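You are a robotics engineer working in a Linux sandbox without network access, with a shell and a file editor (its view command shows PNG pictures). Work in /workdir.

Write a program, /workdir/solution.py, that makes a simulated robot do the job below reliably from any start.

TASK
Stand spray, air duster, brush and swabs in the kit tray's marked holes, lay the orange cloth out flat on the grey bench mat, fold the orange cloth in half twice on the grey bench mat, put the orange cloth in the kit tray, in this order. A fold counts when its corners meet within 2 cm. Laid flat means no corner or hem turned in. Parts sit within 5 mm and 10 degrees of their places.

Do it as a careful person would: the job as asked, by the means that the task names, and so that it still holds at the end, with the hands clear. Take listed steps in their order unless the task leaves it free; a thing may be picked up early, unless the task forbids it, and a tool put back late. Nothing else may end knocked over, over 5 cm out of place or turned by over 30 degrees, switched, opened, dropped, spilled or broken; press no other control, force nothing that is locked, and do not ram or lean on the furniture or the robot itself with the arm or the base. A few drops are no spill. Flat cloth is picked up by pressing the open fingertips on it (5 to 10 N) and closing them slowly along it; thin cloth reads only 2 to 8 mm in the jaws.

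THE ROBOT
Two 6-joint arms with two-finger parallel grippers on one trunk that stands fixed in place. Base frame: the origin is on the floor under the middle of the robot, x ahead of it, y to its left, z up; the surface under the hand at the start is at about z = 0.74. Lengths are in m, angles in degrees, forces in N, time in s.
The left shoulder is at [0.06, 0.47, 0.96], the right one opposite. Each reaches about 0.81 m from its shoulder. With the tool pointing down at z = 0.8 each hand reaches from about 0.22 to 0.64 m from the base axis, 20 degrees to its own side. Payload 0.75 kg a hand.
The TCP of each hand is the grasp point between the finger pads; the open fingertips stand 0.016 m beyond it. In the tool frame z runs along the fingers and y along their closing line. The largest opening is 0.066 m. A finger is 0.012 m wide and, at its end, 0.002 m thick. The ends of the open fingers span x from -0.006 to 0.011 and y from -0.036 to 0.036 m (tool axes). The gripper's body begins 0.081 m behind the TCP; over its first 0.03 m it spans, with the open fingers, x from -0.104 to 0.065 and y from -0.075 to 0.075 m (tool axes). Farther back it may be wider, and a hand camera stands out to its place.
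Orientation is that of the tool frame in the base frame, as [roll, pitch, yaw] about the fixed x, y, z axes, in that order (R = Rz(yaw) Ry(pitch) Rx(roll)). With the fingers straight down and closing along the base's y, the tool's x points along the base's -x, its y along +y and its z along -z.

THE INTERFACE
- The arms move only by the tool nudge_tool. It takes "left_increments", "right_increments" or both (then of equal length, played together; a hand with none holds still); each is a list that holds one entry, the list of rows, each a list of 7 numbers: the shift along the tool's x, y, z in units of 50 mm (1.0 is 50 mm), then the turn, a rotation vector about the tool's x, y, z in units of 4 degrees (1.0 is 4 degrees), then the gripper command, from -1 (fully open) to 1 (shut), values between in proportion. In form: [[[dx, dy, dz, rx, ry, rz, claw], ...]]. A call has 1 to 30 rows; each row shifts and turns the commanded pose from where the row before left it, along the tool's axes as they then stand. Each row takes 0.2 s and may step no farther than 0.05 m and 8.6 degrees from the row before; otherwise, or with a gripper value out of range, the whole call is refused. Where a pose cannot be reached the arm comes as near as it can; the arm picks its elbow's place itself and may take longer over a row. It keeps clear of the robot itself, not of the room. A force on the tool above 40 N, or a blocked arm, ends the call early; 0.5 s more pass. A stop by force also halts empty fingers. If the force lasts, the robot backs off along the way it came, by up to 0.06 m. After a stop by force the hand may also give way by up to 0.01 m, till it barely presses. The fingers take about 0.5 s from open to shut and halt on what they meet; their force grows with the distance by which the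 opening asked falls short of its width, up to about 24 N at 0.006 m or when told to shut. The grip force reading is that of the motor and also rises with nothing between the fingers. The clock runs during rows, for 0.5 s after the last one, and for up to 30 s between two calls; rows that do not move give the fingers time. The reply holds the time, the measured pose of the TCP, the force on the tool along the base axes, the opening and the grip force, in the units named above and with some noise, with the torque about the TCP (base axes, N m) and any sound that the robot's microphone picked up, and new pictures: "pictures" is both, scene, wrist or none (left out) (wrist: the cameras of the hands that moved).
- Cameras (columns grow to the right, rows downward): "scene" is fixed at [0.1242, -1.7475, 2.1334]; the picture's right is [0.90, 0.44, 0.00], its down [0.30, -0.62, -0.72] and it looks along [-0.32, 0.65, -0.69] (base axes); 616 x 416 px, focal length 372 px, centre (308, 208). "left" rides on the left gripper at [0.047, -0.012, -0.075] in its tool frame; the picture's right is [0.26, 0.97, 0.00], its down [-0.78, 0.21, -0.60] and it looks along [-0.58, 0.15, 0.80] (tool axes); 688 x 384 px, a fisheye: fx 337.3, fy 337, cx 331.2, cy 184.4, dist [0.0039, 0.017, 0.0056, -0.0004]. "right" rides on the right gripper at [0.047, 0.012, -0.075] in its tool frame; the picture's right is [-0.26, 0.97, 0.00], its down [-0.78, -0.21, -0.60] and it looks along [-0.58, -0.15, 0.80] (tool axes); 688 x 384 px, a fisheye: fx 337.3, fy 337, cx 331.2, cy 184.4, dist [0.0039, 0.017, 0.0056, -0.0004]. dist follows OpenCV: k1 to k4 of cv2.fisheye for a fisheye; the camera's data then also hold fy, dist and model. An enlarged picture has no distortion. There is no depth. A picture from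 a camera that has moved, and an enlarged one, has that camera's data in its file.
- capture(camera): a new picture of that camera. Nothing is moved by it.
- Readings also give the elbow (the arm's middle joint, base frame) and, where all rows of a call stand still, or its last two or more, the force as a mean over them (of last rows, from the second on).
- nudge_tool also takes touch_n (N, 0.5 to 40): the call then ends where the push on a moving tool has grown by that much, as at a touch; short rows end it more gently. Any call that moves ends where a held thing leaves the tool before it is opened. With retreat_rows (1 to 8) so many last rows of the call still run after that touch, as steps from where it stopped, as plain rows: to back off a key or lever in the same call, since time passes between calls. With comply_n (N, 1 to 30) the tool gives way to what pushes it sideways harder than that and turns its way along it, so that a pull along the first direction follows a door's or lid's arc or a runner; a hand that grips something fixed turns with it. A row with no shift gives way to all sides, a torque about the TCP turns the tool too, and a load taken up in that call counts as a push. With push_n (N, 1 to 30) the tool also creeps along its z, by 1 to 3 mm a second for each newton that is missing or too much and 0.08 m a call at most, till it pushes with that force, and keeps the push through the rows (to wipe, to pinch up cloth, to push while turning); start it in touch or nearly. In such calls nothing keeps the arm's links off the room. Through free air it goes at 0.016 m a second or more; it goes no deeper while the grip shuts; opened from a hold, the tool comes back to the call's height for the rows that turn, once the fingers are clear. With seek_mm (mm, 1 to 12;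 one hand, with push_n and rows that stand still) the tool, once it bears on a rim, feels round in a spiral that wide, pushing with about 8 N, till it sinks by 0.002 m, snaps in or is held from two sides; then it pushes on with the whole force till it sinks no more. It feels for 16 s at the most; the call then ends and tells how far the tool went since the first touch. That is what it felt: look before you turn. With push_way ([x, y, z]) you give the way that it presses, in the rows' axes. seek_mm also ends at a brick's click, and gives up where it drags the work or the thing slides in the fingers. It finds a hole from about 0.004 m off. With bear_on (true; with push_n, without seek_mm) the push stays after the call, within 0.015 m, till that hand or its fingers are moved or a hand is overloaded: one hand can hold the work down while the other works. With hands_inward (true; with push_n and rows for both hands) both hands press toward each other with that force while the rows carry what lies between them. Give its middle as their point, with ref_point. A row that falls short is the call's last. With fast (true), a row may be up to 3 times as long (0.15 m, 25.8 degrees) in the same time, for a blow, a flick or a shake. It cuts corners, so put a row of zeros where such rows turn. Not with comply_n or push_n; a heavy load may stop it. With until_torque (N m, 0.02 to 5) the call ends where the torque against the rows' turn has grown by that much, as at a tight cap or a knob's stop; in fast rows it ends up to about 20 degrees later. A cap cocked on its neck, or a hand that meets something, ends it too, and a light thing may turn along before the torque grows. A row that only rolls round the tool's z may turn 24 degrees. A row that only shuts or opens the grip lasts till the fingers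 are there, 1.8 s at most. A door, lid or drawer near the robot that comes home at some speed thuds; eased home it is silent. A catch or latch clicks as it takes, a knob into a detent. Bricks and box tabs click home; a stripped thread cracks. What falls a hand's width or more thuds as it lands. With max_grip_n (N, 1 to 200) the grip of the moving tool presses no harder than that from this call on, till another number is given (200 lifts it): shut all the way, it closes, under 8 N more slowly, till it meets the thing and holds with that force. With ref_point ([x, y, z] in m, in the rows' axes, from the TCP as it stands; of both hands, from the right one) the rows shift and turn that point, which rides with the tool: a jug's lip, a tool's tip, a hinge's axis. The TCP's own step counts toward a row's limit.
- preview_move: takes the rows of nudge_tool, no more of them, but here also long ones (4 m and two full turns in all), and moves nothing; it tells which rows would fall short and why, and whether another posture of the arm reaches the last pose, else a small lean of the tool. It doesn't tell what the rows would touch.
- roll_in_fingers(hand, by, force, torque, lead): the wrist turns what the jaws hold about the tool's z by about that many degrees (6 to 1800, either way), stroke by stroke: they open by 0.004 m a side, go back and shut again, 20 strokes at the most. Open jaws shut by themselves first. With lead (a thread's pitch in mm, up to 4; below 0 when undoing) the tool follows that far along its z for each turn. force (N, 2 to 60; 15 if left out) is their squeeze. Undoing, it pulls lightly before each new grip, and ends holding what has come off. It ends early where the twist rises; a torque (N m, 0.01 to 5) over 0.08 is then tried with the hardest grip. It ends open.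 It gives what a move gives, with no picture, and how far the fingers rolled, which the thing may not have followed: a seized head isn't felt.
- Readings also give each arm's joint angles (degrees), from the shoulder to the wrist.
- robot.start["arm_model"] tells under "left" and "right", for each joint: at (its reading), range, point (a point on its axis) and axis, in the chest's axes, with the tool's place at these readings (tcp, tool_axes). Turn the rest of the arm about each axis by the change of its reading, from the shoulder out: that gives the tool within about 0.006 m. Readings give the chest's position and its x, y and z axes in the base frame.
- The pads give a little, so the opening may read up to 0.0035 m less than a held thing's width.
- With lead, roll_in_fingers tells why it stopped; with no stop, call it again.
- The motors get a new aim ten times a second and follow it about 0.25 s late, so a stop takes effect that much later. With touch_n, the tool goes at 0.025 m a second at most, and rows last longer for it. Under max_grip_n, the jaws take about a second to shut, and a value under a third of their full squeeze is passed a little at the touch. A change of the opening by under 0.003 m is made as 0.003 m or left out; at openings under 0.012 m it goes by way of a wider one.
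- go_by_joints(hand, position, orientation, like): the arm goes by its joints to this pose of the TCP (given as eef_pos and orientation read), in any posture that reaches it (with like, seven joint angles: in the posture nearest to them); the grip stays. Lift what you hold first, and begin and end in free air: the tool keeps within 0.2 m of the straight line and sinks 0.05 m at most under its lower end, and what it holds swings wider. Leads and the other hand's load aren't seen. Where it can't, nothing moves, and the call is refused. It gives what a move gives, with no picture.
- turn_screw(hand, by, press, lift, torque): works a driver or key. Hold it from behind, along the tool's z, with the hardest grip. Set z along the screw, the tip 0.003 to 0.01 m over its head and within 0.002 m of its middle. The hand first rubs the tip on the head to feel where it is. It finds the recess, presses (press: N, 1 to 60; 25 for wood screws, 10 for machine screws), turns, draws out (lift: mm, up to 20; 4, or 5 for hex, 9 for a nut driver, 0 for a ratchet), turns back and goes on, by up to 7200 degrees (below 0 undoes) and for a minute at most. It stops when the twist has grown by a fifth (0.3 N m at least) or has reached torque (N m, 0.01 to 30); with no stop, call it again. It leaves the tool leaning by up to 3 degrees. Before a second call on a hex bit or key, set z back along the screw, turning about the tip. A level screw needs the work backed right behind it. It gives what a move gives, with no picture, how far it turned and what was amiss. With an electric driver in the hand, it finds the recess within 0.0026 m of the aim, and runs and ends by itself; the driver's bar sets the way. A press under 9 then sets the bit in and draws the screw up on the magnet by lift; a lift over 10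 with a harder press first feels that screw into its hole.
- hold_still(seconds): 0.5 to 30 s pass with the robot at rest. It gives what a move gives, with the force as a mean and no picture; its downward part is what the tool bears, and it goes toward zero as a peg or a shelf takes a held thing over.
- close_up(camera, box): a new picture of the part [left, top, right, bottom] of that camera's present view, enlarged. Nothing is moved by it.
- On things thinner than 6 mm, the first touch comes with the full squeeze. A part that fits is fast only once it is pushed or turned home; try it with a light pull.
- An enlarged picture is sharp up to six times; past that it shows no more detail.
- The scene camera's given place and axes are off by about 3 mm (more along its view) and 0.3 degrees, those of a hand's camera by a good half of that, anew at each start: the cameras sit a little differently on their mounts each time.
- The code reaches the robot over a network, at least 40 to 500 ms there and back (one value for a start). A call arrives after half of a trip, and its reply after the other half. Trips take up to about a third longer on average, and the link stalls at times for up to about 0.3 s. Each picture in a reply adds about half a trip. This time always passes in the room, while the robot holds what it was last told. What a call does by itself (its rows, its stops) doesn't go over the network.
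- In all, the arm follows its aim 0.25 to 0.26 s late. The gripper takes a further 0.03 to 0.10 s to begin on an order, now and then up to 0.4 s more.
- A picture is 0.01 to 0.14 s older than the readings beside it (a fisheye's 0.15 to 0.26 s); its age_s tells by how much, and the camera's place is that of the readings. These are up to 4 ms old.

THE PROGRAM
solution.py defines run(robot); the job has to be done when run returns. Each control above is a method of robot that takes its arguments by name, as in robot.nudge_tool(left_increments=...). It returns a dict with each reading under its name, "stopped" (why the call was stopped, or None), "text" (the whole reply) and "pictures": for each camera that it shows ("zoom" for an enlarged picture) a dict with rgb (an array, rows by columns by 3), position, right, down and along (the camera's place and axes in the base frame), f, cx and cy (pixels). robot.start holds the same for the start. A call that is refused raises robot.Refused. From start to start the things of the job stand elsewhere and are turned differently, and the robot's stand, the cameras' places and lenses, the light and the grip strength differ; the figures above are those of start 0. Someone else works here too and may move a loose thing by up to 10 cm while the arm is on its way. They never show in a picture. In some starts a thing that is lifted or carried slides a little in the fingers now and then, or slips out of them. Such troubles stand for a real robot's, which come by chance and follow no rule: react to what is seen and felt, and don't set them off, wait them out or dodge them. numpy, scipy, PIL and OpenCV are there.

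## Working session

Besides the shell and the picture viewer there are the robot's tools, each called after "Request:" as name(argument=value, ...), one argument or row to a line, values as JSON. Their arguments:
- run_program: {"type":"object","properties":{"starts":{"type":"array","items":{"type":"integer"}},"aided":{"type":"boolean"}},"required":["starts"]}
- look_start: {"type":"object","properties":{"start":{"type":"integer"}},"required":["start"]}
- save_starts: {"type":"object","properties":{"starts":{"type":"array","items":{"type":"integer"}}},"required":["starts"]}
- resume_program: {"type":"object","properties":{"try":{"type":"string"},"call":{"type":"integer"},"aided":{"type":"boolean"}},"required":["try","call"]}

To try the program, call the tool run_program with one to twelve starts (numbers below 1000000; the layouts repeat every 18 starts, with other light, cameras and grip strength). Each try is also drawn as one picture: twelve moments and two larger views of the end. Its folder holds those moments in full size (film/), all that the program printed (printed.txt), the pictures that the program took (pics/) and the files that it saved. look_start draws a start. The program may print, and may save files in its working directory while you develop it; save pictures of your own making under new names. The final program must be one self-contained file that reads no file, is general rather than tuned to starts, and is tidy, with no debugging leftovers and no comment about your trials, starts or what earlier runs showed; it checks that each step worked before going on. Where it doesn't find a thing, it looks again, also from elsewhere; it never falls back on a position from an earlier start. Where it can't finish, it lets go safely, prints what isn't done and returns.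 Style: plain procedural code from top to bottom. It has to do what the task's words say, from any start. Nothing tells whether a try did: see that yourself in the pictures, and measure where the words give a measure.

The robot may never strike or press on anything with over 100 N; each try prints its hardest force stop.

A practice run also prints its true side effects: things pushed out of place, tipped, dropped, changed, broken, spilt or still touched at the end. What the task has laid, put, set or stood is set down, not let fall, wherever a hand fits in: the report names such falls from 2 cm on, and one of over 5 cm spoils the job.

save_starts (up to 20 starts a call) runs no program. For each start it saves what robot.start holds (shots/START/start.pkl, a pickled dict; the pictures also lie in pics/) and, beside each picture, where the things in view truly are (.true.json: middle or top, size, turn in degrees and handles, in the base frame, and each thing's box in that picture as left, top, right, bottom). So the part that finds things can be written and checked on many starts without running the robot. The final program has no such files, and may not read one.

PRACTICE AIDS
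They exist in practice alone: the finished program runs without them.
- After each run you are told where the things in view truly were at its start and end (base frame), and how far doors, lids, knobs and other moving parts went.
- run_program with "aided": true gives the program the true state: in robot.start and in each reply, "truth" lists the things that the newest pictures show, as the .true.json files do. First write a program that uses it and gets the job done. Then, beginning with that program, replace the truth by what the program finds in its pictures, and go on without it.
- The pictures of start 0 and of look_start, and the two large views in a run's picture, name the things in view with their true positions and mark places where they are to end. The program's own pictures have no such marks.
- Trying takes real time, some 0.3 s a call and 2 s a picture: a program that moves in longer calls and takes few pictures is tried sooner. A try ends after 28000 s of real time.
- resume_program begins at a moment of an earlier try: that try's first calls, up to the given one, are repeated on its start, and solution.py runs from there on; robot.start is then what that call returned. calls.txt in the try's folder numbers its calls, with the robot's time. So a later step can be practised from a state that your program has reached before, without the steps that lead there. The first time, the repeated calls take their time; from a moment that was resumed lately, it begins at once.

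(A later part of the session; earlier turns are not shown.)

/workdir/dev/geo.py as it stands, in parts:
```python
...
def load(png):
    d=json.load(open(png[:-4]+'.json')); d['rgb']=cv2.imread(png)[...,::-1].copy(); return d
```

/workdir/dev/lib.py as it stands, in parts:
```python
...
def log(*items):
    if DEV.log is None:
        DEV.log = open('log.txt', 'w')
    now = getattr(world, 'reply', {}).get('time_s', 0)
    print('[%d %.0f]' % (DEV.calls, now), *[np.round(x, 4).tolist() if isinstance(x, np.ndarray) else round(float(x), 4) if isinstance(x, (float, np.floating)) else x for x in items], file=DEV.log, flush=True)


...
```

```bash
cd /workdir && cat dev/src/p70_cloth.py dev/src/p80_run.py
```

```text
# ---------------------------------------------------------------- laying the cloth out

def tray_side():
    """The y of the tray's left side."""
    return to_base(world.tray, box_points(*((-half, half) for half in TRAY_HALF), (0, 0)))[:, 1].max()


def work_centre():
    return np.array([0.43, max(0.0, tray_side() + 0.21), TABLE])


def plan_lift(shape, hem):
    """The best pinches for both hands at the ends of a stretch of the outline, or None."""
    plans = []
    for ends in (hem.ends, hem.ends[::-1]):
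        if abs(90 - bearing(ends[0] - ends[1]) % 360) > 120 and bearing(ends[0] - ends[1]) % 360 < 330:
            continue
        ways = [pinches(hand, shape, end, ends[0] - ends[1])[:10] for hand, end in zip(HANDS, ends)]
        for grips in sorted(product(*ways), key=lambda pair: pair[0].cost + pair[1].cost):
            across = grips[0].point - grips[1].point
            swing = (270 - bearing(across)) % 360 - 180
            if (all(abs(grip.yaw + swing + 45 * SIDE[hand]) < 135 for hand, grip in zip(HANDS, grips))
                    and hands_gap(*(tip_pose(grip.point, grip.axes) for grip in grips)) > 0.03):
                outward = np.cross(across, UP) @ (shape.middle - grips[0].point) < 0
                span = min(norm(first - second) for first in grips[0].tips for second in grips[1].tips)
                plans.append(Bag(grips=dict(zip(HANDS, grips)), swing=swing, outward=outward,
                                 half=(span + hem.length - norm(ends[0] - ends[1])) / 2 + 0.005,
                                 loss=0.5 * (grips[0].cost + grips[1].cost) + 0.0001 * abs(swing) + 0.012 * outward))
                break
    return min(plans, key=lambda plan: plan.loss, default=None)


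def lift_and_lay(plan):
    """Hangs the cloth from both hands and draws it out over the mat, with the held hem leading."""
    pinch({hand: (grip.point, grip.axes) for hand, grip in plan.grips.items()})
    glide({hand: [(at_height(grip.point, ABOVE_ALL), grip.axes)] for hand, grip in plan.grips.items()}, 0.03)
    holds = {hand: tool(grip.yaw + plan.swing) for hand, grip in plan.grips.items()}
    frame, half = (0.0, work_centre()[1], 0.0), plan.half
    aside = frame[1] - half - SHOULDER["right"][1]
    if plan.outward:
        far = min(0.61, SHOULDER["right"][0] + np.sqrt(0.68 ** 2 - aside ** 2))
        hang = [(0.40, 0.99, half - 0.01, 0), (0.25, 1.05, half, 0)]
        lay = [(0.29, 1.02, half, 0), (0.34, 0.97, half, 0), (far - 0.1, 0.83, half, 15), (far, 0.762, half, 25)]
    else:
        far = min(0.66, SHOULDER["right"][0] + np.sqrt(0.715 ** 2 - aside ** 2))
        near = max(0.28, world.mat[0] - MAT_HALF[0] + 0.065)
        hang = [(0.45, 1.0, half - 0.01, 0), (far, 1.05, half, 30)]
        lay = [(far - 0.06, 1.015, half, 25), (near + 0.12, 0.84, half, 0), (near + 0.045, 0.785, half, -20),
               (near, 0.762, half, -25)]
    carry_cloth(frame, hang, holds, rest=2)
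    film((0.48, frame[1], 0.9), tag="hang")  #DEV
    carry_cloth(frame, lay, holds)
    unpinch(HANDS, 0.03)
    return to_base(frame, [(lay[-1][0], side * half, TABLE) for side in (1, -1)])


def plan_stroke(shape):
    """The longest way to draw the open cloth along by the corners of its near or its far hem, or None."""
    form = four_corners(shape)
    if shape.cover < 0.83 or form.sides.min() < 0.25 or abs(form.turned) > 15:
        return None
    along = unit(form.corners[1:3].sum(0) - form.corners[::3].sum(0))
    for length, (way, ends) in product((0.08, 0.065, 0.05, 0.035), ((1, [2, 1]), (-1, [3, 0]))):
        corners, plan = form.corners[ends], {}
        for hand, corner in zip(HANDS, corners):
            outward = np.cross(UP, along) * SIDE[hand]
            near = level_grid(corner[:2] - 0.05, corner[:2] + 0.05, TABLE, CELL).reshape(-1, 3)
            start = near[np.argmin(norm(near - corner + 0.018 * (way * along + outward)) + (depth_in(shape, near) < 0.015))]
            end = corners.mean(0) + length * way * along + (CLOTH / 2 + 0.004) * outward + start - corner
            for pitch, yaw in product(way * np.array([10, 20, 30]), SIDE[hand] * np.array([0, -30, -60])):
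                axes = tool(yaw, pitch)
                if hand not in plan and feasible(hand, [tip_pose(point, axes) for point in np.linspace(start, end, 3)], 0.02):
                    plan[hand] = start, end, axes
        if (len(plan) == 2 and norm(corners[0] - corners[1]) > 0.275 and form.bends[ends].min() > 50
                and (abs(to_frame(world.mat, [end for _, end, _ in plan.values()])[:, :2]) < np.subtract(MAT_HALF, 0.035)).all()):
            return plan
    return None


def stroke_out(plan):
    """Slides the cloth along under the fingertips, which pulls out ripples and unrolls what is tucked under behind."""
    for hand in HANDS:
        world.jaws[hand] = 0.014
    hover({hand: (start, axes) for hand, (start, _, axes) in plan.items()}, TABLE + 0.006)
    for _ in range(6):
        bear_down(HANDS, 4)
        left = {hand: at_height(end - tip(hand), 0) for hand, (_, end, _) in plan.items()}
        log("stroke", [(left[hand][:2] * 1000, round(tip(hand)[2] * 1000, 1), force(hand)) for hand in HANDS])  #DEV
        longest = max(map(norm, left.values()))
        paths = {}
        for hand in HANDS:
            position, axes = true_pose(hand, *world.command[hand])
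            ease_off = np.clip(force(hand)[2] - 6, 0, 5) * 0.0006
            paths[hand] = [(position + left[hand] * min(1, 0.04 / longest) + ease_off * UP, axes)]
        if longest < 0.008 or move(paths, 0.01):
            break
    glide({hand: [(tip(hand) + 0.05 * UP, axes)] for hand, (_, _, axes) in plan.items()}, 0.02)


def fetch(shape):
    """Draws the cloth toward the middle of the free mat with one hand."""
    shift = work_centre() - shape.middle
    for point in sorted(shape.outline[::12], key=lambda point: -point @ shift):
        end = np.clip(point + shift, (0.3, work_centre()[1] - 0.12, 0), (0.58, work_centre()[1] + 0.2, 1))
        for hand in sorted(HANDS, key=lambda hand: norm(end - SHOULDER[hand])):
            for grip in pinches(hand, shape, point, np.zeros(3))[:1] if norm((end - SHOULDER[hand])[:2]) < 0.68 else ():
                log("fetch", hand, grip.point, end)  #DEV
                park(OTHER[hand])
                pinch({hand: (grip.point, grip.axes)})
                high = ABOVE_ALL if room(np.linspace(grip.point, end, 12) + 0.04 * UP).min() < 0.06 else TABLE + 0.04
                glide({hand: [(at_height(grip.point, high), grip.axes), (at_height(end, high), grip.axes),
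                              (at_height(end, TABLE + 0.018), grip.axes)]}, 0.025)
                unpinch([hand])
                return
    raise Failed("no hand can get at the orange cloth")


def on_mat(shape):
    return (abs(to_frame(world.mat, shape.outline)[:, :2]) < MAT_HALF).all() and room(shape.outline + 0.01 * UP).min() > 0


def lies_flat(shape, slack):
    """Whether the cloth lies square to the robot as a full square, with no corner or hem turned in."""
    form = four_corners(shape)
    return (on_mat(shape) and (abs(shape.middle - work_centre()) < (0.11, 0.05, 1)).all() and abs(form.turned) < 20
            and shape.cover > 0.95 - 2 * slack and form.bends.min() > 68 - 500 * slack and form.dent < 0.012 + slack
            and form.sides.min() > CLOTH - 0.013 - slack and form.diagonals.min() > np.sqrt(2) * CLOTH - 0.014 - slack)


def lay_anew(shape, tried):
    """Lifts the cloth by its likeliest hem and lays it, or else fetches it nearer. Returns where the held hem lies."""
    hems = likely_hems(shape)
    # A stretch that was held last time, or missed, without the cloth coming open is less likely a hem.
    for hem in hems:
        hem.score -= (norm(tried[:, :, None] - hem.ends).min(1).max(1) < 0.07).sum() * (0.08 if shape.cover < 0.85 else 0.02)
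    hems = sorted(hems, key=lambda hem: -hem.score)[:5]
    value, plan = -1, None
    for hem in hems:
        option = plan_lift(shape, hem) if hem.score - 0.03 > value else None
        if option and hem.score - option.loss > value:
            value, plan = hem.score - option.loss, option
    log("hems", [(round(float(each.score), 3), each.ends[:, :2].round(3).tolist()) for each in hems[:3]], value, plan and (round(float(plan.swing)), bool(plan.outward), float(plan.half), [(g.point[:2].round(3).tolist(), int(g.yaw)) for g in plan.grips.values()]))  #DEV
    if plan is None or (value < hems[0].score - 0.09 and norm(shape.middle - work_centre()) > 0.06 and not world.fetched):
        world.fetched = True
        fetch(shape)
        return tried[:0]
    world.fetched = False
    try:
        return lift_and_lay(plan)[None]
    except Missed as trouble:
        log("MISSED", trouble)  #DEV
        drop_cloth()
        return np.vstack([tried, [[grip.point for grip in plan.grips.values()]]])


def lay_out(shape):
    """Lays the cloth anew and strokes it out until it is flat. Returns its silhouette."""
    tried, strokes, world.fetched = np.empty((0, 2, 3)), 0, False
    for attempt in range(30):
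        if lies_flat(shape, 0.001 * np.clip(attempt - 5, 0, 8)):
            return shape
        DEV.attempts = getattr(DEV, "attempts", 0) + 1  #DEV
        if DEV.attempts > DEV.cap: break  #DEV
        plan = plan_stroke(shape) if strokes < 3 else None
        try:
            if plan:
                strokes += 1
                log("STROKE", [(a[:2].round(3).tolist(), b[:2].round(3).tolist(), tool_angles(h, c).round().tolist()) for h, (a, b, c) in plan.items()])  #DEV
                stroke_out(plan)
            else:
                strokes, tried = 0, lay_anew(shape, tried)
        except Missed as trouble:
            log("MISSED", trouble)  #DEV
            drop_cloth()
        shape = see_cloth(work_centre() + [0.02, 0, 0])
    raise Failed("the orange cloth could not be laid out flat")


# ---------------------------------------------------------------- folding
# Each fold is made by pinching both ends of its line, so that the halves hang side by side, and
# drawing them out over the mat. The half that ends on top tends to come out longer.

PEEL = 0.075


def on_outline(shape, point, way):
    """Where the outline crosses the line that goes from inside through a point."""
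    line = point + np.arange(-0.03, 0.03, 0.0005)[:, None] * way
    return line[max(np.count_nonzero(depth_in(shape, line) > CELL / 2) - 1, 0)]


def fold_first(shape):
    """Folds the flat cloth into a strip that lies along x, its open side to the left. Returns its silhouette."""
    corners = four_corners(shape).corners
    middles = {"right": corners[:2].mean(0), "left": corners[2:].mean(0)}
    across = unit(middles["left"] - middles["right"])
    along = np.cross(across, UP)
    points = {hand: on_outline(shape, middles[hand], across * SIDE[hand]) - 0.018 * SIDE[hand] * across - bias * along
              for hand, bias in zip(HANDS, (0.007, 0.004))}
    here = (*(points["left"] + points["right"])[:2] / 2, np.radians(bearing(along)))
    holds, half = {hand: tool(-90 * SIDE[hand], 8) for hand in HANDS}, CLOTH / 2 - 0.011
    pinch({hand: (points[hand], turn(UP * here[2]) @ holds[hand]) for hand in HANDS}, 0.05)
    carry_cloth(here, [(0, 0.84, half, 0), (0, 0.91, half, 0)], holds, 0.025)
    there = (0.42, max(0.08, tray_side() + 0.215), -np.pi / 2)
    carry_cloth((0.43, there[1], -np.pi / 4), [(-0.02, 0.915, half, 0)], holds)
    carry_cloth(there, [(-0.1, 0.91, half, 0)], holds, rest=3)
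    carry_cloth(there, [(-0.065, 0.875, half, 0), (0.04, 0.785, half, 0), (0.085, 0.76, half, 0)], holds, 0.025)
    unpinch(HANDS)
    return see_cloth(there, 2)


def folded_once(shape):
    form = four_corners(shape)
    return (on_mat(shape) and abs(form.sides[::2] - CLOTH).max() < 0.014 and abs(form.sides[1::2] - 0.154).max() < 0.011
            and max(form.dent, form.bulge) < 0.014 and form.bends.min() > 60)


def bare_lower_hem(point, outward, axes):
    """Draws the upper layer back from a point of the strip's open side, as a pinch takes only what it touches.

    Returns the point of the lower hem that is bare then.
    """
    pinch({"left": (point - 0.016 * outward, axes)}, 0.04, 7, layers=2)
    glide({"left": [(at_height(point - 0.05 * outward, TABLE + 0.034), axes),
                    (at_height(point - PEEL * outward, TABLE + 0.02), axes)]}, 0.012)
    unpinch(["left"], 0.025)
    world.jaws["left"] = OPEN
    glide({"left": [(point + 0.04 * outward + 0.1 * UP, axes)]}, 0.02, rest=2)
    DEV.tag = "peeled"  #DEV
    line = at_height(point, TABLE + 0.004) + np.arange(0.02, -0.04, -0.001)[:, None] * outward
    bare = line[cloth_votes([look("left", NEAR)], line)[0] > 0.5]
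    log("bare", len(bare) and (bare[0] - point) @ outward, truth_now())  #DEV
    DEV.tag = ""  #DEV
    if not len(bare):
        raise Missed("the cloth's lower hem is not where it was")
    return at_height(bare[0], TABLE)


def fold_second(shape):
    """Folds the strip into a square with its closed corner at the near right. Returns its silhouette."""
    corners = four_corners(shape).corners
    along = unit(corners[1:3].sum(0) - corners[::3].sum(0))
    across = np.cross(UP, along)
    closed = on_outline(shape, corners[:2].mean(0), -across) + 0.007 * along
    opened = on_outline(shape, corners[2:].mean(0), across) + 0.004 * along
    holds = {hand: tool(90 * SIDE[hand], -pitch) for hand, pitch in zip(HANDS, (18, 8))}
    axes = {hand: turn(UP * np.radians(bearing(along))) @ holds[hand] for hand in HANDS}
    points = {"right": closed + 0.013 * across, "left": bare_lower_hem(opened, across, axes["left"]) - 0.009 * across}
    log("gap", hands_gap(*(tip_pose(points[hand], axes[hand]) for hand in HANDS)))  #DEV
    pinch({hand: (points[hand], axes[hand]) for hand in HANDS}, 0.047, layers=2)
    here = (*(points["left"] + points["right"])[:2] / 2, np.radians(bearing(along)))
    half = norm(points["left"] - points["right"]) / 2 + 0.004
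    carry_cloth(here, [(0, 0.84, half, 0), (0, 0.92, half, 0)], holds, 0.025)
    there = (0.42, max(0.04, tray_side() + 0.2), 0.0)
    carry_cloth(there, [(0.085, 0.92, half, 0)], holds, rest=3)
    film((0.48, there[1], 0.85), 0.15, tag="hang2")  #DEV
    carry_cloth(there, [(0.05, 0.885, half, 0), (-0.055, 0.795, half, 10), (-0.11, 0.772, half, 12)], holds, 0.025)
    unpinch(HANDS)
    return see_cloth((0.38, there[1]), 3, 0.34)


def folded_twice(shape):
    form = four_corners(shape)
    return (0.135 < form.sides.min() and form.sides.max() < 0.172 and form.diagonals.max() < 0.232
            and max(form.dent, form.bulge) < 0.016)


# ---------------------------------------------------------------- putting the cloth in the tray

# The way of the cloth's closed corner in the tray's frame: over the left wall, then across the basin.
INTO_TRAY = [(-0.075, 0.16, 0.815), (-0.08, 0.10, 0.825), (-0.07, 0.03, 0.82), (-0.025, -0.04, 0.795), (0.025, -0.072, 0.765)]


def in_tray(shape):
    local = to_frame(world.tray, shape.outline)
    return (local[:, :2] > -np.add(TRAY_HALF, 0.004)).all() and (local[:, :2] < (RACK_X[0] + 0.012, TRAY_HALF[1] + 0.004)).all()


def draw_into_tray(shape, ahead):
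    """Takes the folded cloth by the closed corner, which points ahead, and draws it low over the tray's wall.

    It stays flat that way, so its layers keep their places. Returns its silhouette.
    """
    hand = "right"
    corner = max(four_corners(shape).corners, key=lambda point: point @ ahead)
    ahead = unit(corner - shape.middle)
    park("left")
    world.jaws[hand] = 0.054
    hover({hand: (corner - 0.025 * ahead, tool(bearing(ahead) % 360 - 270, 0, 8))}, TABLE + 0.02)
    shut([hand], 7, -0.3 * ahead)
    log("swept", opening(hand), (tip(hand) - corner) * 1000, truth_now())  #DEV
    way = [point for point in to_base(world.tray, INTO_TRAY) if point[1] < tip(hand)[1] - 0.02]
    way.insert(0, at_height(tip(hand) + 0.03 * unit(way[0] - tip(hand)), tip(hand)[2] + 0.035))
    path, tail = [], tip(hand) - 0.17 * ahead
    for first, second in zip([tip(hand)] + way, way):
        for point in np.linspace(first, second, 20):
            ahead = unit(at_height(point - tail, 0))
            tail = point - 0.17 * ahead
        path.append((second, tool(bearing(ahead) % 360 - 270, np.interp(to_frame(world.tray, second)[0], (-0.07, 0.025), (0, 14)))))
    glide({hand: path}, 0.02)
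    log("drawn", opening(hand), truth_now())  #DEV
    unpinch([hand], 0.04)
    views = watch(to_base(world.tray, (-0.04, 0.06, 0)), 0.4, [hand])
    film((world.tray[0] - 0.03, world.tray[1], 0.78), 0.15, "end")  #DEV
    shape = silhouette(views, TABLE + 0.016)
    report(shape)  #DEV
    return shape


# ---------------------------------------------------------------- the job

def fold_cloth():
    """Lays the cloth out and folds it twice, beginning anew where a fold isn't true. Returns its silhouette."""
    shape = see_cloth(work_centre())
    for _ in range(4):
        shape = lay_out(shape)
        log("FLAT")  #DEV
        try:
            shape = fold_first(shape)
            if folded_once(shape):
                log("FOLDED1")  #DEV
                shape = fold_second(shape)
                if on_mat(shape) and folded_twice(shape):
                    log("FOLDED2")  #DEV
                    return shape
        except Missed as trouble:
            log("MISSED", trouble)  #DEV
            drop_cloth()
            shape = see_cloth(work_centre())
    raise Failed("the orange cloth could not be folded")


def do_cloth():
    world.heap = []
    shape = draw_into_tray(fold_cloth(), heading(225))
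    log("END", shape is not None and in_tray(shape), shape is not None and folded_twice(shape))  #DEV
```

```bash
cd /workdir && cat dev/devtools.py dev/r_all.py dev/r_cloth.py dev/r_fold2.py dev/build.py dev/lg.py dev/looks.py dev/off.py
```

```text
# ================================================================ DEV TOOLS
import os, pickle, time
np.set_printoptions(suppress=True, linewidth=200, precision=4)
DEV = Bag(cap=8, log=None, truth={}, calls=0, scene=None, looks=[], start=None)


def log(*items):
    if DEV.log is None:
        DEV.log = open('log.txt', 'w')
    now = getattr(world, 'reply', {}).get('time_s', 0)
    print('[%d %.0f]' % (DEV.calls, now), *[np.round(x, 4).tolist() if isinstance(x, np.ndarray) else round(float(x), 4) if isinstance(x, (float, np.floating)) else x for x in items], file=DEV.log, flush=True)


class Spy:
    def __init__(self, robot):
        self.inner, self.start, self.Refused = robot, robot.start, robot.Refused
        self.note(robot.start)
        if 'truth' in robot.start and 'kit tray' not in DEV.truth:
            self.note(robot.capture(camera='scene'))
        DEV.start = int(os.getcwd().rsplit('start', 1)[1].split('_')[0]) if 'start' in os.getcwd() else -1
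        DEV.scene = robot.start.get('pictures', {}).get('scene')
        if DEV.scene is None:
            DEV.scene = robot.capture(camera='scene')['pictures']['scene']

    def note(self, reply):
        for thing in reply.get('truth', []):
            DEV.truth['basin' if thing['name'] == 'kit tray' and 'top' in thing else thing['name']] = thing

    def __getattr__(self, name):
        def call(**kw):
            reply = getattr(self.inner, name)(**kw)
            DEV.calls += 1
            self.note(reply)
            if reply.get('stopped'):
                log('STOP', reply['stopped'])
            if name in ('nudge_tool', 'go_by_joints'):
                extra = [l for l in reply['text'].split('\n') if not l.startswith(('left_', 'right_', 'time_s', 'chest', 'stopped', 'truth', 'stops so far')) and 'joints allow' not in l]
                if extra: log('TEXT', ' | '.join(extra)[:400])
            if name == 'close_up':
                picture = reply['pictures']['zoom']
                state = {k: getattr(world, k, None) for k in ('error', 'mat', 'tray', 'filled', 'cast', 'places', 'held')}
                os.makedirs('looks', exist_ok=True)
                with open('looks/%04d_%s.pkl' % (DEV.calls, kw['camera']), 'wb') as f:
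                    pickle.dump(dict(camera=kw['camera'], picture={k: v for k, v in picture.items() if k != 'rgb'},
                                     png=cv2.imencode('.png', np.asarray(picture['rgb'])[..., ::-1], [cv2.IMWRITE_PNG_COMPRESSION, 1])[1],
                                     reply={k: v for k, v in world.reply.items() if k not in ('pictures', 'text', 'truth')},
                                     state=state, truth=dict(DEV.truth), tag=getattr(DEV, 'tag', '')), f)
            return reply
        return call


def gauge():
    if not hasattr(DEV, 'gauge') or getattr(DEV, 'offline', False):
        DEV.gauge = (world.tray[0], world.tray[1], world.mat[2]), at_height(DEV.truth['kit tray']['centre'], 0) - [0, 0.0012, 0]
    return DEV.gauge


def mine(points):
    """True base-frame points in my calibrated frame."""
    return to_base(gauge()[0], np.asarray(points, float) - gauge()[1])


def theirs(points):
    return to_frame(gauge()[0], points) + gauge()[1]


def film(centre=(0.42, 0.0, 0.88), half=0.28, tag=''):
    s = DEV.scene
    d = np.array(centre) - s['position']; z = d @ s['along']
    u, v = s['cx'] + s['f'] * (d @ s['right']) / z, s['cy'] + s['f'] * (d @ s['down']) / z
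    w = s['f'] * half / z
    DEV.tag = tag
    world.robot.close_up(camera='scene', box=[float(max(0, u - w * 1.48)), float(max(0, v - w)), float(min(616, u + w * 1.48)), float(min(416, v + w))])
    DEV.tag = ''
    t = DEV.truth.get('orange cloth')
    if t and world.tray is not None:
        log(tag, 'cloth', np.round(mine(t['own_corners']), 3), t['lies_open'], t['top_z'])


def cached_calibration():
    name = '/workdir/dev/cache/%d.pkl' % DEV.start
    if os.path.exists(name):
        world.error, world.mat, world.tray, world.cast = pickle.load(open(name, 'rb'))
        return None
    views = calibrate()
    log('calibrated', world.debug, world.mat, world.tray)
    pickle.dump((world.error, world.mat, world.tray, world.cast), open('cal.pkl', 'wb'))
    return views


def resumed(robot):
    begin(Spy(robot))
    cached_calibration()
    for hand in HANDS:
        world.jaws[hand] = opening(hand) if opening(hand) > 0.012 else 0.0
        recommand(hand, *reading(hand))


def truth_now():
    t = DEV.truth.get('orange cloth')
    return (np.round(mine(t['own_corners']) * 1000).astype(int).tolist(), t['lies_open'], t['top_z']) if t else None


def report(shape):
    if shape is None: return log('REPORT none')
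    q = four_corners(shape); t = DEV.truth.get('orange cloth'); mm = lambda v: np.round(np.asarray(v) * 1000).astype(int).tolist()
    log('SEEN cover %.2f' % shape.cover, 'mid', mm(shape.middle[:2]), 'sides', mm(q.sides), 'diag', mm(q.diagonals), 'bends', q.bends.round().astype(int), 'dent', mm(q.dent), 'bulge', mm(q.bulge), 'turn %.0f' % q.turned, '' if shape.whole else 'PART')
    if t:
        c = mine(t['own_corners'])
        log('  TRUE', t['lies_open'], 'top', t['top_z'], 'sides', mm(norm((c - np.roll(c, -1, 0))[:, :2])), 'diag', mm(norm((c[:2] - c[2:])[:, :2])), mm(c), 'SPREAD %d' % mm(norm(c[:, None, :2] - c[:, :2]).max()) if t['lies_open'] < 0.36 else '')


def stock():
    world.filled = set(ITEMS)
    world.places = {name: (hole_point(name, TRAY_FLOOR), UP) for name in ITEMS}
def run(robot):
    begin(Spy(robot))
    views = cached_calibration()
    try:
        take_stock(views) if views else search_items()
        for name in ITEMS:
            stand_item(name)
        park(*HANDS)
        log('ITEMS DONE')
        do_cloth()
    except Failed as e:
        print('FAILED', e); log('FAILED', e)
def run(robot):
    resumed(robot)
    stock()
    try:
        do_cloth()
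    except Failed as e:
        print('FAILED', e); log('FAILED', e)
def run(robot):
    resumed(robot)
    stock()
    try:
        shape = see_cloth((0.42, 0.06), 2)
        shape = fold_second(shape)
        log('folded_twice', folded_twice(shape))
    except Failed as e:
        print('FAILED', e); log('FAILED', e)
import sys, glob, os
# build.py out [final] extra_files...
out=sys.argv[1]; final='final' in sys.argv
extra=[a for a in sys.argv[2:] if a!='final']
txt=''.join(open(f).read() for f in sorted(glob.glob('/workdir/dev/src/p*.py')))
if final:
    txt=''.join(l for l in txt.splitlines(True) if '#DEV' not in l).rstrip()+'\n'
else:
    txt+=open('/workdir/dev/devtools.py').read()
txt+=''.join('\n'+open(f).read() for f in extra)
compile(txt,out,'exec')
open(out,'w').write(txt)
import sys,re
# lg.py run [skip-regex] [from] [n]
skip=sys.argv[2] if len(sys.argv)>2 else 'stock|aim'
a=int(sys.argv[3]) if len(sys.argv)>3 else 0; n=int(sys.argv[4]) if len(sys.argv)>4 else 80
out=[]
for l in open('/workdir/runs/%s/log.txt'%sys.argv[1]):
    m=re.match(r'\[(\d+) ',l)
    if m and int(m.group(1))<a or re.search(skip,l): continue
    out.append(re.sub(r'(\d*[1-9]\d*\.\d)\d+(?=[,\]])',r'\1',re.sub(r'(0\.\d\d\d)\d+',r'\1',l.rstrip())).replace(', ',' ')[:220])
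print('\n'.join(out[:n]))
# looks.py run cols size calls...   montage of saved looks
import sys, glob, pickle, cv2, numpy as np
cols,size=int(sys.argv[1]),int(sys.argv[2]); ims=[]; run=None
for a in sys.argv[3:]:
    if 'start' in a: run=a; continue
    fs=sorted(glob.glob('/workdir/runs/%s/looks/*.pkl'%run))
    if '-' in a:
        lo,hi=a.split(':')[0].split('-'); cam=a.split(':')[1] if ':' in a else ''
        fs=[f for f in fs if int(lo)<=int(f.split('/')[-1][:4])<=int(hi) and cam in f.split('/')[-1]]
    else: fs=[f for f in fs if int(f.split('/')[-1][:4])==int(a)]
    for f in fs:
        d=pickle.load(open(f,'rb')); im=cv2.imdecode(d['png'],1)
        if im.shape[1]>im.shape[0]:
            c=(im.shape[1]-im.shape[0])//2; im=im[:,c:c+im.shape[0]]
        im=cv2.resize(im,(size,size),interpolation=cv2.INTER_AREA)
        cv2.putText(im,'%s %s %s'%(run.split('start')[1],f.split('/')[-1][:6],d.get('tag','')),(4,16),0,0.5,(0,255,255),1,cv2.LINE_AA); ims.append(im)
ims+=[np.zeros_like(ims[0])]*(-len(ims)%cols)
cv2.imwrite('/workdir/pics/m.png',np.vstack([np.hstack(ims[i:i+cols]) for i in range(0,len(ims),cols)]))
import os, sys, glob, pickle
os.system('cd /workdir && python3 dev/build.py dev/lib.py')
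sys.path.insert(0, '/workdir/dev')
from lib import *
import lib
from mont import mont
DEV.offline = True
def raw(f):
    d = pickle.load(open(f, 'rb')); d['picture']['rgb'] = cv2.imdecode(d['png'], 1)[..., ::-1].copy(); return d
def load_view(f, state=None):
    d = raw(f)
    st = d['state']
    if state is not None: st = dict(st, error=state[0], mat=state[1], tray=state[2])
    if st.get('cast') is None: st.pop('cast', 0)
    for k, v in st.items(): setattr(world, k, v)
    world.reply = d['reply']; DEV.truth = d['truth']
    v = make_view(d['camera'], d['picture']); v.name = os.path.basename(f)[:-4]; v.raw = d['picture']['rgb']; v.tag = d['tag']
    return v
def hand_looks(run):
    return [f for f in sorted(glob.glob('/workdir/runs/%s/looks/*.pkl' % run)) if 'scene' not in f]
def survey_views(run):
    st = pickle.load(open('/workdir/runs/%s/cal.pkl' % run, 'rb'))
    V = [load_view(f, st) for f in hand_looks(run)[:14]]
    world.cast = {hand: np.median([mat_colour(view) for view in V if view.hand == hand], 0) for hand in HANDS}
    return V
def bgr(v): return np.ascontiguousarray(v.raw[..., ::-1])
def dots(im, v, P, col=(0, 0, 255), r=1):
    for u in project(v, np.asarray(P).reshape(-1, 3)):
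        if abs(u).max() < 5000: cv2.circle(im, (int(round(u[0] * 16)), int(round(u[1] * 16))), int(r * 16), col, -1, cv2.LINE_AA, 4)
TRUE = {'spray': 'screen spray bottle', 'air duster': 'air duster can', 'brush': 'keyboard brush', 'swabs': 'swab tube'}
```

```bash
cd /workdir && python3 dev/lg.py 039_start13 xxx 200 130; ls runs/039_start13/looks | tail -70 | tr '\n' ' '
```

```text
[200 238] gripped swabs 0.023 28.9 [-2.5 1.2 0.871]
[200 238] spot [0.239 0.047 0.74] -186.9977
[202 239] fingers 1.3584 0.000 0.0 -0.025 35
[202 239] hold swabs [-0.680 1.8 -6.3] [1.2 -3.1 -0.504]
[204 242] fingers 1.2713 0.000 -0.025 -0.025 36
[204 242] hold swabs [-1.0 -0.293 0.353] [0.276 0.165 -0.141]
[210 247] lowered [239.7 48.4 746.5] [4.6 -2.2 5.0] [2.1 -1.2 5.5] 3.8
[212 251] plan swabs right True [145.8 27.0 0.0]
[216 261] aim swabs 34 1.0 [0.617 1.1 0.012]
[218 262] aim swabs 30 1.0 [0.014 -0.017 0.022]
[222 268] gripped swabs 0.024 27.5 [-2.0 0.617 4.4]
[224 269] fingers 1.4542 0.000 0.0 0.0 36
[224 269] hold swabs [-0.494 -0.017 -3.3] [0.687 0.064 -0.341]
[225 269] STOP stopped in row 5 (right hand): the held thing left the tool; the commanded pose is now the measured one
[233 283] stock swabs (array([0.221 0.038 0.74  ]) array([-0.  0.  1.]))
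[233 283] plan swabs right True [177.4 18.0 0.0]
[236 288] aim swabs 20 0.945 [3.6 -2.4 0.003]
[238 290] aim swabs 20 0.945 [-0.683 0.086 0.003]
[242 296] gripped swabs 0.0 22.7 [2.4 -2.3 0.059]
[250 308] stock swabs (array([0.217 0.029 0.74  ]) array([-0.  0.  1.]))
[250 308] plan swabs right True [177.5 27.0 0.0]
[253 314] aim swabs 12 0.7 [0.694 -2.0 0.002]
[255 316] aim swabs 9 0.891 [4.1 0.912 -0.001]
[263 328] stock swabs (array([0.216 0.029 0.74  ]) array([-0.  0.  1.]))
[263 328] plan swabs right True [177.5 27.0 0.0]
[266 334] aim swabs 11 0.7 [1.3 -1.9 0.001]
[274 346] stock swabs (array([0.217 0.030 0.74  ]) array([-0.  0.  1.]))
[274 346] plan swabs right True [177.5 27.0 0.0]
[277 352] aim swabs 10 0.945 [4.4 -1.6 -0.000]
[280 356] TEXT right hand out of reach approached as far as the arm can: row 1 (row 1: the arm is stretched; short by 0.003 m and 0.0 degrees)
[287 363] stock swabs (array([0.224 0.028 0.74  ]) array([-0.     -0.000  1.    ]))
[287 363] plan swabs right True [161.7 27.0 0.0]
[290 368] aim swabs 9 0.712 [-0.898 0.770 0.001]
[298 380] stock swabs (array([0.216 0.030 0.74  ]) array([-0.  0.  1.]))
[298 380] plan swabs right True [177.6 27.0 0.0]
[301 386] aim swabs 11 0.7 [3.3 -2.8 0.002]
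[309 398] stock swabs (array([0.224 0.026 0.74  ]) array([-0.000  0.      1.    ]))
[309 398] plan swabs right True [176.7 27.0 0.0]
[312 404] aim swabs 15 0.891 [-0.753 2.1 0.001]
[314 405] aim swabs 14 0.891 [-0.555 0.345 0.001]
[318 410] gripped swabs 0.022 29.5 [-1.1 -3.0 -6.8]
[320 412] fingers 1.1925 0.012 0.175 0.05 15
[320 412] hold swabs [2.5 -3.7 -17.2] [-9.2 2.8 6.0]
[322 417] fingers 1.1379 0.012 0.15 0.025 17
[322 417] hold swabs [-0.355 0.581 0.689] [0.843 -0.062 -0.658]
[322 417] hole 0.766 [-1.0 -2.0 0.0]
[328 422] lowered [470.6 -376.4 770.7] [-5.7 -0.740 -3.1] [-2.5 0.6 5.4] 3.7
[332 427] lowered [471.5 -377.0 774.3] [-7.9 -1.8 -4.0] [-5.2 -0.8 4.7] 4.0
[336 431] lowered [474.1 -376.6 775.5] [-8.5 1.1 -4.0] [-4.2 -1.2 4.7] 3.0
[338 434] lowered [475.5 -374.1 774.5] [-4.7 3.0 -0.607] [-4.0 0.5 7.6] 6.0
[339 434] STOP stopped in row 2 (right hand): the held thing left the tool; the commanded pose is now the measured one
[347 445] stock swabs (array([ 0.491 -0.385  0.752]) array([0.354 0.935  0.001]))
[347 445] FAILED no hand can get at the swabs
0034_right.pkl 0040_right.pkl 0042_right.pkl 0070_left.pkl 0072_left.pkl 0078_left.pkl 0080_left.pkl 0094_right.pkl 0096_right.pkl 0102_right.pkl 0104_right.pkl 0131_left.pkl 0133_left.pkl 0139_left.pkl 0141_left.pkl 0156_right.pkl 0158_right.pkl 0164_right.pkl 0166_right.pkl 0194_left.pkl 0196_left.pkl 0202_left.pkl 0204_left.pkl 0216_right.pkl 0218_right.pkl 0224_right.pkl 0229_left.pkl 0230_right.pkl 0232_left.pkl 0233_right.pkl 0236_right.pkl 0238_right.pkl 0246_left.pkl 0247_right.pkl 0249_left.pkl 0250_right.pkl 0253_right.pkl 0255_right.pkl 0259_left.pkl 0260_right.pkl 0262_left.pkl 0263_right.pkl 0266_right.pkl 0270_left.pkl 0271_right.pkl 0273_left.pkl 0274_right.pkl 0277_right.pkl 0283_left.pkl 0284_right.pkl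 0286_left.pkl 0287_right.pkl 0290_right.pkl 0294_left.pkl 0295_right.pkl 0297_left.pkl 0298_right.pkl 0301_right.pkl 0305_left.pkl 0306_right.pkl 0308_left.pkl 0309_right.pkl 0312_right.pkl 0314_right.pkl 0320_right.pkl 0322_right.pkl 0343_left.pkl 0344_right.pkl 0346_left.pkl 0347_right.pkl 
```

```bash
cd /workdir && python3 dev/looks.py 4 380 039_start13 218 224 230 236 238 253 255 312 314 320 322 347; python3 - <<'E'
import pickle,glob
for n in (218,224,230,238,247,255,314,320,322,347):
    f=glob.glob('/workdir/runs/039_start13/looks/%04d*'%n)[0]
    d=pickle.load(open(f,'rb'))
    print(n,d['truth'].get('swab tube'))
E
```

```text
218 {'name': 'swab tube', 'centre': [0.233, 0.051, 0.783], 'size': [0.026, 0.026, 0.086], 'yaw': 13.0, 'tilt': 0, 'foot_top_z': [0.74, 0.826]}
224 {'name': 'swab tube', 'centre': [0.23, 0.044, 0.807], 'size': [0.026, 0.026, 0.086], 'yaw': 13.0, 'tilt': 2, 'foot_top_z': [0.764, 0.851]}
230 {'name': 'swab tube', 'centre': [0.205, 0.039, 0.783], 'size': [0.026, 0.026, 0.086], 'yaw': 25.0, 'tilt': 29, 'foot_top_z': [0.737, 0.829]}
238 {'name': 'swab tube', 'centre': [0.205, 0.039, 0.783], 'size': [0.026, 0.026, 0.086], 'yaw': 25.0, 'tilt': 29, 'foot_top_z': [0.737, 0.829]}
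247 {'name': 'swab tube', 'centre': [0.205, 0.029, 0.783], 'size': [0.026, 0.026, 0.086], 'yaw': -6.0, 'tilt': 28, 'foot_top_z': [0.738, 0.828]}
255 {'name': 'swab tube', 'centre': [0.205, 0.029, 0.783], 'size': [0.026, 0.026, 0.086], 'yaw': -5.0, 'tilt': 28, 'foot_top_z': [0.738, 0.828]}
314 {'name': 'swab tube', 'centre': [0.205, 0.029, 0.783], 'size': [0.026, 0.026, 0.086], 'yaw': -5.0, 'tilt': 29, 'foot_top_z': [0.738, 0.828]}
320 {'name': 'swab tube', 'centre': [0.205, 0.021, 0.799], 'size': [0.026, 0.026, 0.086], 'yaw': -3.0, 'tilt': 27, 'foot_top_z': [0.755, 0.844]}
322 {'name': 'swab tube', 'centre': [0.471, -0.358, 0.836], 'size': [0.026, 0.026, 0.086], 'yaw': -105.0, 'tilt': 17, 'foot_top_z': [0.79, 0.881]}
347 {'name': 'swab tube', 'centre': [0.49, -0.34, 0.787], 'size': [0.026, 0.026, 0.086], 'yaw': -21.0, 'tilt': 89, 'foot_top_z': [0.768, 0.805]}
```

View /workdir/pics/m.png

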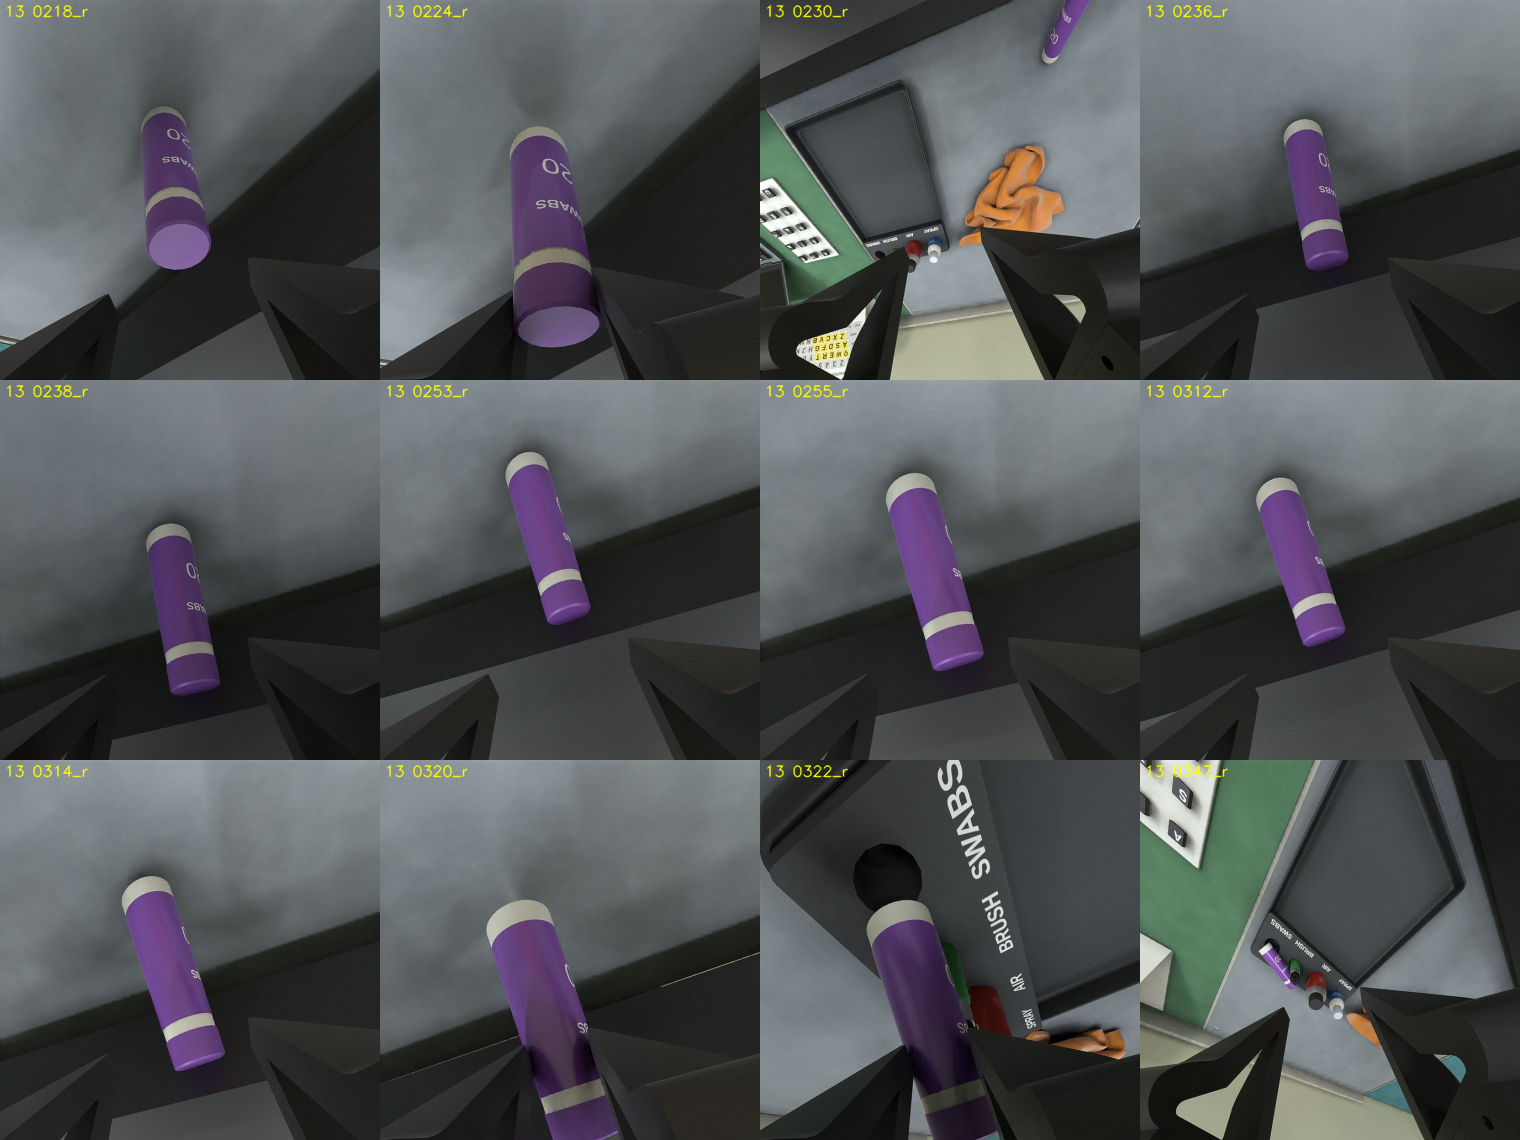

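```bash
cd /workdir && ls runs/039_start13; cat runs/039_start13/printed.txt | tail -20; grep -n "left the tool" runs/0{12,13,14,39}*/log.txt | cut -c1-160; sed -n 220,228p runs/039_start13/calls.txt | cut -c1-700
```

```text
calls.txt
film
film.png
log.txt
looks
pics
printed.txt
solution.py
FAILED no hand can get at the swabs
runs/012_start3/log.txt:146:[225 343] STOP stopped in row 5 (right hand): the held thing left the tool; the commanded pose is now the measured one
runs/012_start4/log.txt:158:[232 363] STOP stopped in row 5 (right hand): the held thing left the tool; the commanded pose is now the measured one
runs/039_start0/log.txt:125:[352 478] STOP stopped in row 6 (right hand): the held thing left the tool; the commanded pose is now the measured one
runs/039_start0/log.txt:126:[353 480] STOP stopped in row 1 (right hand): the held thing left the tool; the commanded pose is now the measured one
runs/039_start0/log.txt:197:[487 726] STOP stopped in row 3 (right hand): the held thing left the tool; the commanded pose is now the measured one
runs/039_start10/log.txt:111:[306 410] STOP stopped in row 5 (left hand): the held thing left the tool; the commanded pose is now the measured one
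runs/039_start10/log.txt:115:[324 438] STOP stopped in row 6 (right hand): the held thing left the tool; the commanded pose is now the measured one
runs/039_start10/log.txt:160:[402 589] STOP stopped in row 6 (left hand): the held thing left the tool; the commanded pose is now the measured one
runs/039_start10/log.txt:184:[465 711] STOP stopped in row 4 (left hand): the held thing left the tool; the commanded pose is now the measured one
runs/039_start10/log.txt:195:[488 757] STOP stopped in row 4 (left hand): the held thing left the tool; the commanded pose is now the measured one
runs/039_start11/log.txt:94:[258 309] STOP stopped in row 3 (left hand): the held thing left the tool; the commanded pose is now the measured one
runs/039_start11/log.txt:108:[287 360] STOP stopped in row 2 (left hand): the held thing left the tool; the commanded pose is now the measured one
runs/039_start11/log.txt:109:[288 362] STOP stopped in row 2 (left hand): the held thing left the tool; the commanded pose is now the measured one
runs/039_start11/log.txt:132:[345 457] STOP stopped in row 6 (left hand): the held thing left the tool; the commanded pose is now the measured one
runs/039_start11/log.txt:167:[423 599] STOP stopped in row 6 (right hand): the held thing left the tool; the commanded pose is now the measured one
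runs/039_start13/log.txt:84:[225 269] STOP stopped in row 5 (right hand): the held thing left the tool; the commanded pose is now the measured one
runs/039_start13/log.txt:121:[339 434] STOP stopped in row 2 (right hand): the held thing left the tool; the commanded pose is now the measured one
220 265.0 s nudge_tool
221 266.8 s nudge_tool
222 267.6 s nudge_tool
223 269.0 s nudge_tool
224 269.1 s close_up
225 271.6 s nudge_tool
226 273.0 s nudge_tool
227 275.0 s nudge_tool
228 279.6 s nudge_tool
```

```bash
cd /workdir && python3 dev/lg.py 012_start3 xxx 205 32; echo; python3 dev/lg.py 012_start4 xxx 212 32; for r in runs/01[2-4]_* runs/039_*; do echo $r $(grep -c "hold " $r/log.txt) $(grep -c gripped $r/log.txt); done
```

```text
[207 314] over hole [1.2 1.1 8.0] [-3.3 -4.8 0.0]
[208 317] tilt [3.6 6.1 4.8] [-3.8 -0.4 13.1]
[209 318] tilt [3.7 5.4 4.4] [-3.4 -0.2 16.7]
[210 320] tilt [0.962 -1.3 -0.823] [-7.7 -1.5 16.5]
[211 325] stir [4.8 6.2 -3.6] [-8.5 -0.6 17.3]
[212 329] stir [3.1 4.8 -5.4] [-7.6 -1.5 15.4]
[215 332] fingers 1.2795 0.006 -0.075 32
[215 332] hold swabs [-6.3 1.5 -8.3] [4.7 -1.7 -1.8]
[217 334] fingers 0.997 0.018 0.325 8
[219 335] fingers 1.1283 -0.002 0.0 28
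[219 335] hold swabs [0.413 -1.2 -0.111] [0.785 1.2 -0.306]
[219 335] hole 0.766 [0.0 0.0 0.0]
[222 339] over hole [0.016 0.848 8.9] [-4.0 -6.2 0.0]
[223 341] tilt [3.0 3.0 2.9] [-3.8 -1.0 12.2]
[224 343] tilt [1.5 -3.2 0.387] [-1.3 -0.4 11.3]
[225 343] STOP stopped in row 5 (right hand): the held thing left the tool; the commanded pose is now the measured one
[225 345] tilt [-5.6 -5.9 -13.0] [0.8 -0.9 -0.6]
[229 349] home -0.007 [-5.2 -12.5 -38.1] [0.9 -0.2 1.8]

[212 335] plan brush right True [84.7 36.0 0.0]
[215 340] aim brush 40 1.0 [1.4 -0.401 0.046]
[217 341] aim brush 40 1.0 [-0.371 0.330 0.044]
[221 346] gripped brush 0.016 32.2 [-0.281 1.5 -1.1]
[223 348] fingers 1.3763 -0.001 -0.05 39
[223 348] hold brush [-1.0 -0.390 -0.751] [2.5 -0.105 -1.7]
[225 354] fingers 1.3788 -0.001 -0.025 38
[225 354] hold brush [0.207 0.793 0.130] [0.337 -0.088 -0.214]
[225 354] hole 1.0 [0.0 1.0 0.0]
[228 357] over hole [-2.3 1.2 8.2] [3.5 -5.6 0.0]
[229 359] tilt [0.292 2.7 -0.313] [-4.8 -0.1 9.2]
[230 361] tilt [1.0 -1.9 -1.8] [-1.9 0.2 7.4]
[231 363] tilt [0.763 -17.2 -7.6] [-8.1 -7.5 15.7]
[232 363] STOP stopped in row 5 (right hand): the held thing left the tool; the commanded pose is now the measured one
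[235 367] home -0.011 [4.8 -23.5 -41.8] [-0.5 -0.3 1.8]
[237 371] plan swabs right True [62.0 36.0 -0.0]
[240 376] aim swabs 32 1.0 [-0.347 -0.807 0.051]
[242 378] aim swabs 38 1.0 [-1.1 -1.6 2.8]
[246 383] gripped swabs 0.023 32.0 [2.5 0.492 -5.5]
[248 385] fingers 1.2613 -0.001 -0.075 38
[248 385] hold swabs [-2.7 2.4 -0.187] [3.1 -1.9 -1.9]
[249 385] TEXT right hand out of reach approached as far as the arm can: row 4 (row 4: the arm is stretched; short by 0.01 m and 0.0 degrees)
[250 386] fingers 1.2768 0.002 -0.025 31
[250 386] hold swabs [-1.6 -0.291 -0.973] [0.411 -0.139 -0.242]
[251 386] TEXT right hand out of reach approached as far as the arm can: row 1 (row 1: the arm is stretched; short by 0.029 m and 1.0 degrees)
[253 390] fingers 1.1992 -0.002 -0.125 34
[253 390] hold swabs [1.7 -0.219 0.996] [0.167 0.223 -0.107]
[254 390] TEXT right hand out of reach approached as far as the arm can: row 5 (row 5: joint 2 at its end (1 is at the shoulder); short by 0.008 m and 0.0 degrees)
[255 392] fingers 1.492 -0.004 0.0 36
[255 392] hold swabs [2.6 0.341 3.4] [-0.696 0.060 0.416]
[256 392] TEXT right hand out of reach approached as far as the arm can: row 1 (row 1: the arm is stretched; short by 0.029 m and 1.0 degrees)
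[258 396] fingers 0.991 0.005 -0.15 19
runs/012_start1 13 6
runs/012_start2 12 1
runs/012_start3 24 7
runs/012_start4 29 7
runs/013_start1 18 1
runs/013_start2 18 1
runs/013_start4 20 1
runs/013_start9 19 1
runs/014_start1 12 6
runs/014_start2 10 5
runs/014_start3 12 6
runs/014_start4 10 5
runs/014_start5 13 7
runs/014_start7 14 7
runs/014_start8 12 6
runs/014_start9 11 6
runs/039_start0 14 7
runs/039_start10 14 7
runs/039_start11 16 8
runs/039_start13 17 10
```

```bash
cd /workdir && python3 - <<'E'
import re,glob
# list of in-hand changes (second or later check) larger than 2.5 mm or 3 deg
for f in sorted(glob.glob('/workdir/runs/01[34]_*/log.txt')+glob.glob('/workdir/runs/039_*/log.txt')):
    out=[]; first=False
    for l in open(f):
        if ' gripped ' in l: first=True; continue
        m=re.match(r'\[(\d+) (\d+)\] hold (.*?) \[(.*?)\] \[(.*?)\]',l)
        if m:
            a=[float(x) for x in m.group(4).split(',')]; b=[float(x) for x in m.group(5).split(',')]
            big=max(map(abs,a))>(8 if first else 2.5) or max(map(abs,b))>(5 if first else 2.5)
            if big: out.append((m.group(1),m.group(3),'first' if first else 'later',[round(x,1) for x in a],[round(x,1) for x in b]))
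            first=False
    print(f.split('/')[-2])
    for o in out: print('   ',*o)
E
```

```text
013_start1
013_start2
    34 air duster later [-9.0, 1.7, 3.6] [8.1, -1.5, -3.1]
    205 air duster later [-6.4, 0.5, 1.0] [5.5, -0.2, -1.4]
013_start4
    29 swabs later [-7.5, 1.9, 3.1] [6.0, -1.2, -3.2]
    44 swabs later [4.3, -2.4, -30.1] [-17.0, 1.8, 11.9]
    46 swabs later [-5.4, -0.7, 31.1] [17.6, 0.4, -12.2]
    71 swabs later [-5.2, 1.9, 0.4] [4.3, -1.8, -1.6]
    94 swabs later [-9.0, 1.6, 1.7] [8.1, -1.4, -2.0]
    103 swabs later [-7.4, 1.1, -0.0] [6.6, -0.9, -0.7]
    155 swabs later [-6.2, 1.9, 0.2] [5.5, -1.6, -0.1]
    164 swabs later [-5.5, -0.3, -0.6] [5.5, 0.0, 0.4]
    177 swabs later [-1.6, -1.7, -1.2] [4.7, 5.2, 0.9]
    189 swabs later [1.2, 0.7, -0.6] [-3.3, -4.1, -0.7]
013_start9
    30 brush later [-6.2, 0.3, 0.4] [7.6, -0.3, -3.0]
    100 brush later [-1.5, 2.4, 0.0] [1.4, -2.6, -0.4]
    134 brush later [2.8, -0.7, -0.9] [-2.7, 0.7, 0.9]
    145 brush later [3.9, 0.2, -2.0] [-4.4, -0.4, 1.8]
    169 brush later [-4.5, 0.5, 1.4] [4.9, -0.7, -1.9]
    180 brush later [-4.7, 0.4, 1.1] [4.9, -0.4, -1.4]
    202 brush later [3.8, 0.1, -1.0] [-4.6, -0.0, 1.3]
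    223 brush later [-2.4, 0.5, 0.3] [2.7, -0.4, -0.8]
014_start1
014_start2
    90 brush later [1.1, 0.8, -3.1] [-1.7, -0.4, 0.8]
014_start3
    19 spray later [-0.1, -0.4, 4.0] [2.2, 0.5, -1.0]
014_start4
014_start5
014_start7
    106 air duster first [8.8, -0.0, 21.3] [1.7, 0.8, -0.8]
    108 air duster later [-0.1, 1.0, 3.2] [0.8, -0.6, -0.3]
014_start8
    151 swabs first [4.6, 1.7, -37.1] [-17.8, -1.5, 14.7]
    153 swabs later [-2.4, -0.5, 12.2] [7.9, 0.9, -8.0]
014_start9
    153 swabs later [-0.8, -0.4, -15.6] [-9.0, 0.2, 7.2]
    155 swabs later [2.8, -0.1, -13.5] [-8.9, -0.2, 11.3]
039_start0
039_start10
    80 air duster later [2.5, -1.2, -0.9] [0.1, -0.2, -0.0]
    189 swabs later [1.3, 1.6, 6.0] [0.4, -1.1, -0.1]
039_start11
039_start13
    320 swabs first [2.6, -3.8, -17.3] [-9.3, 2.8, 6.1]
```

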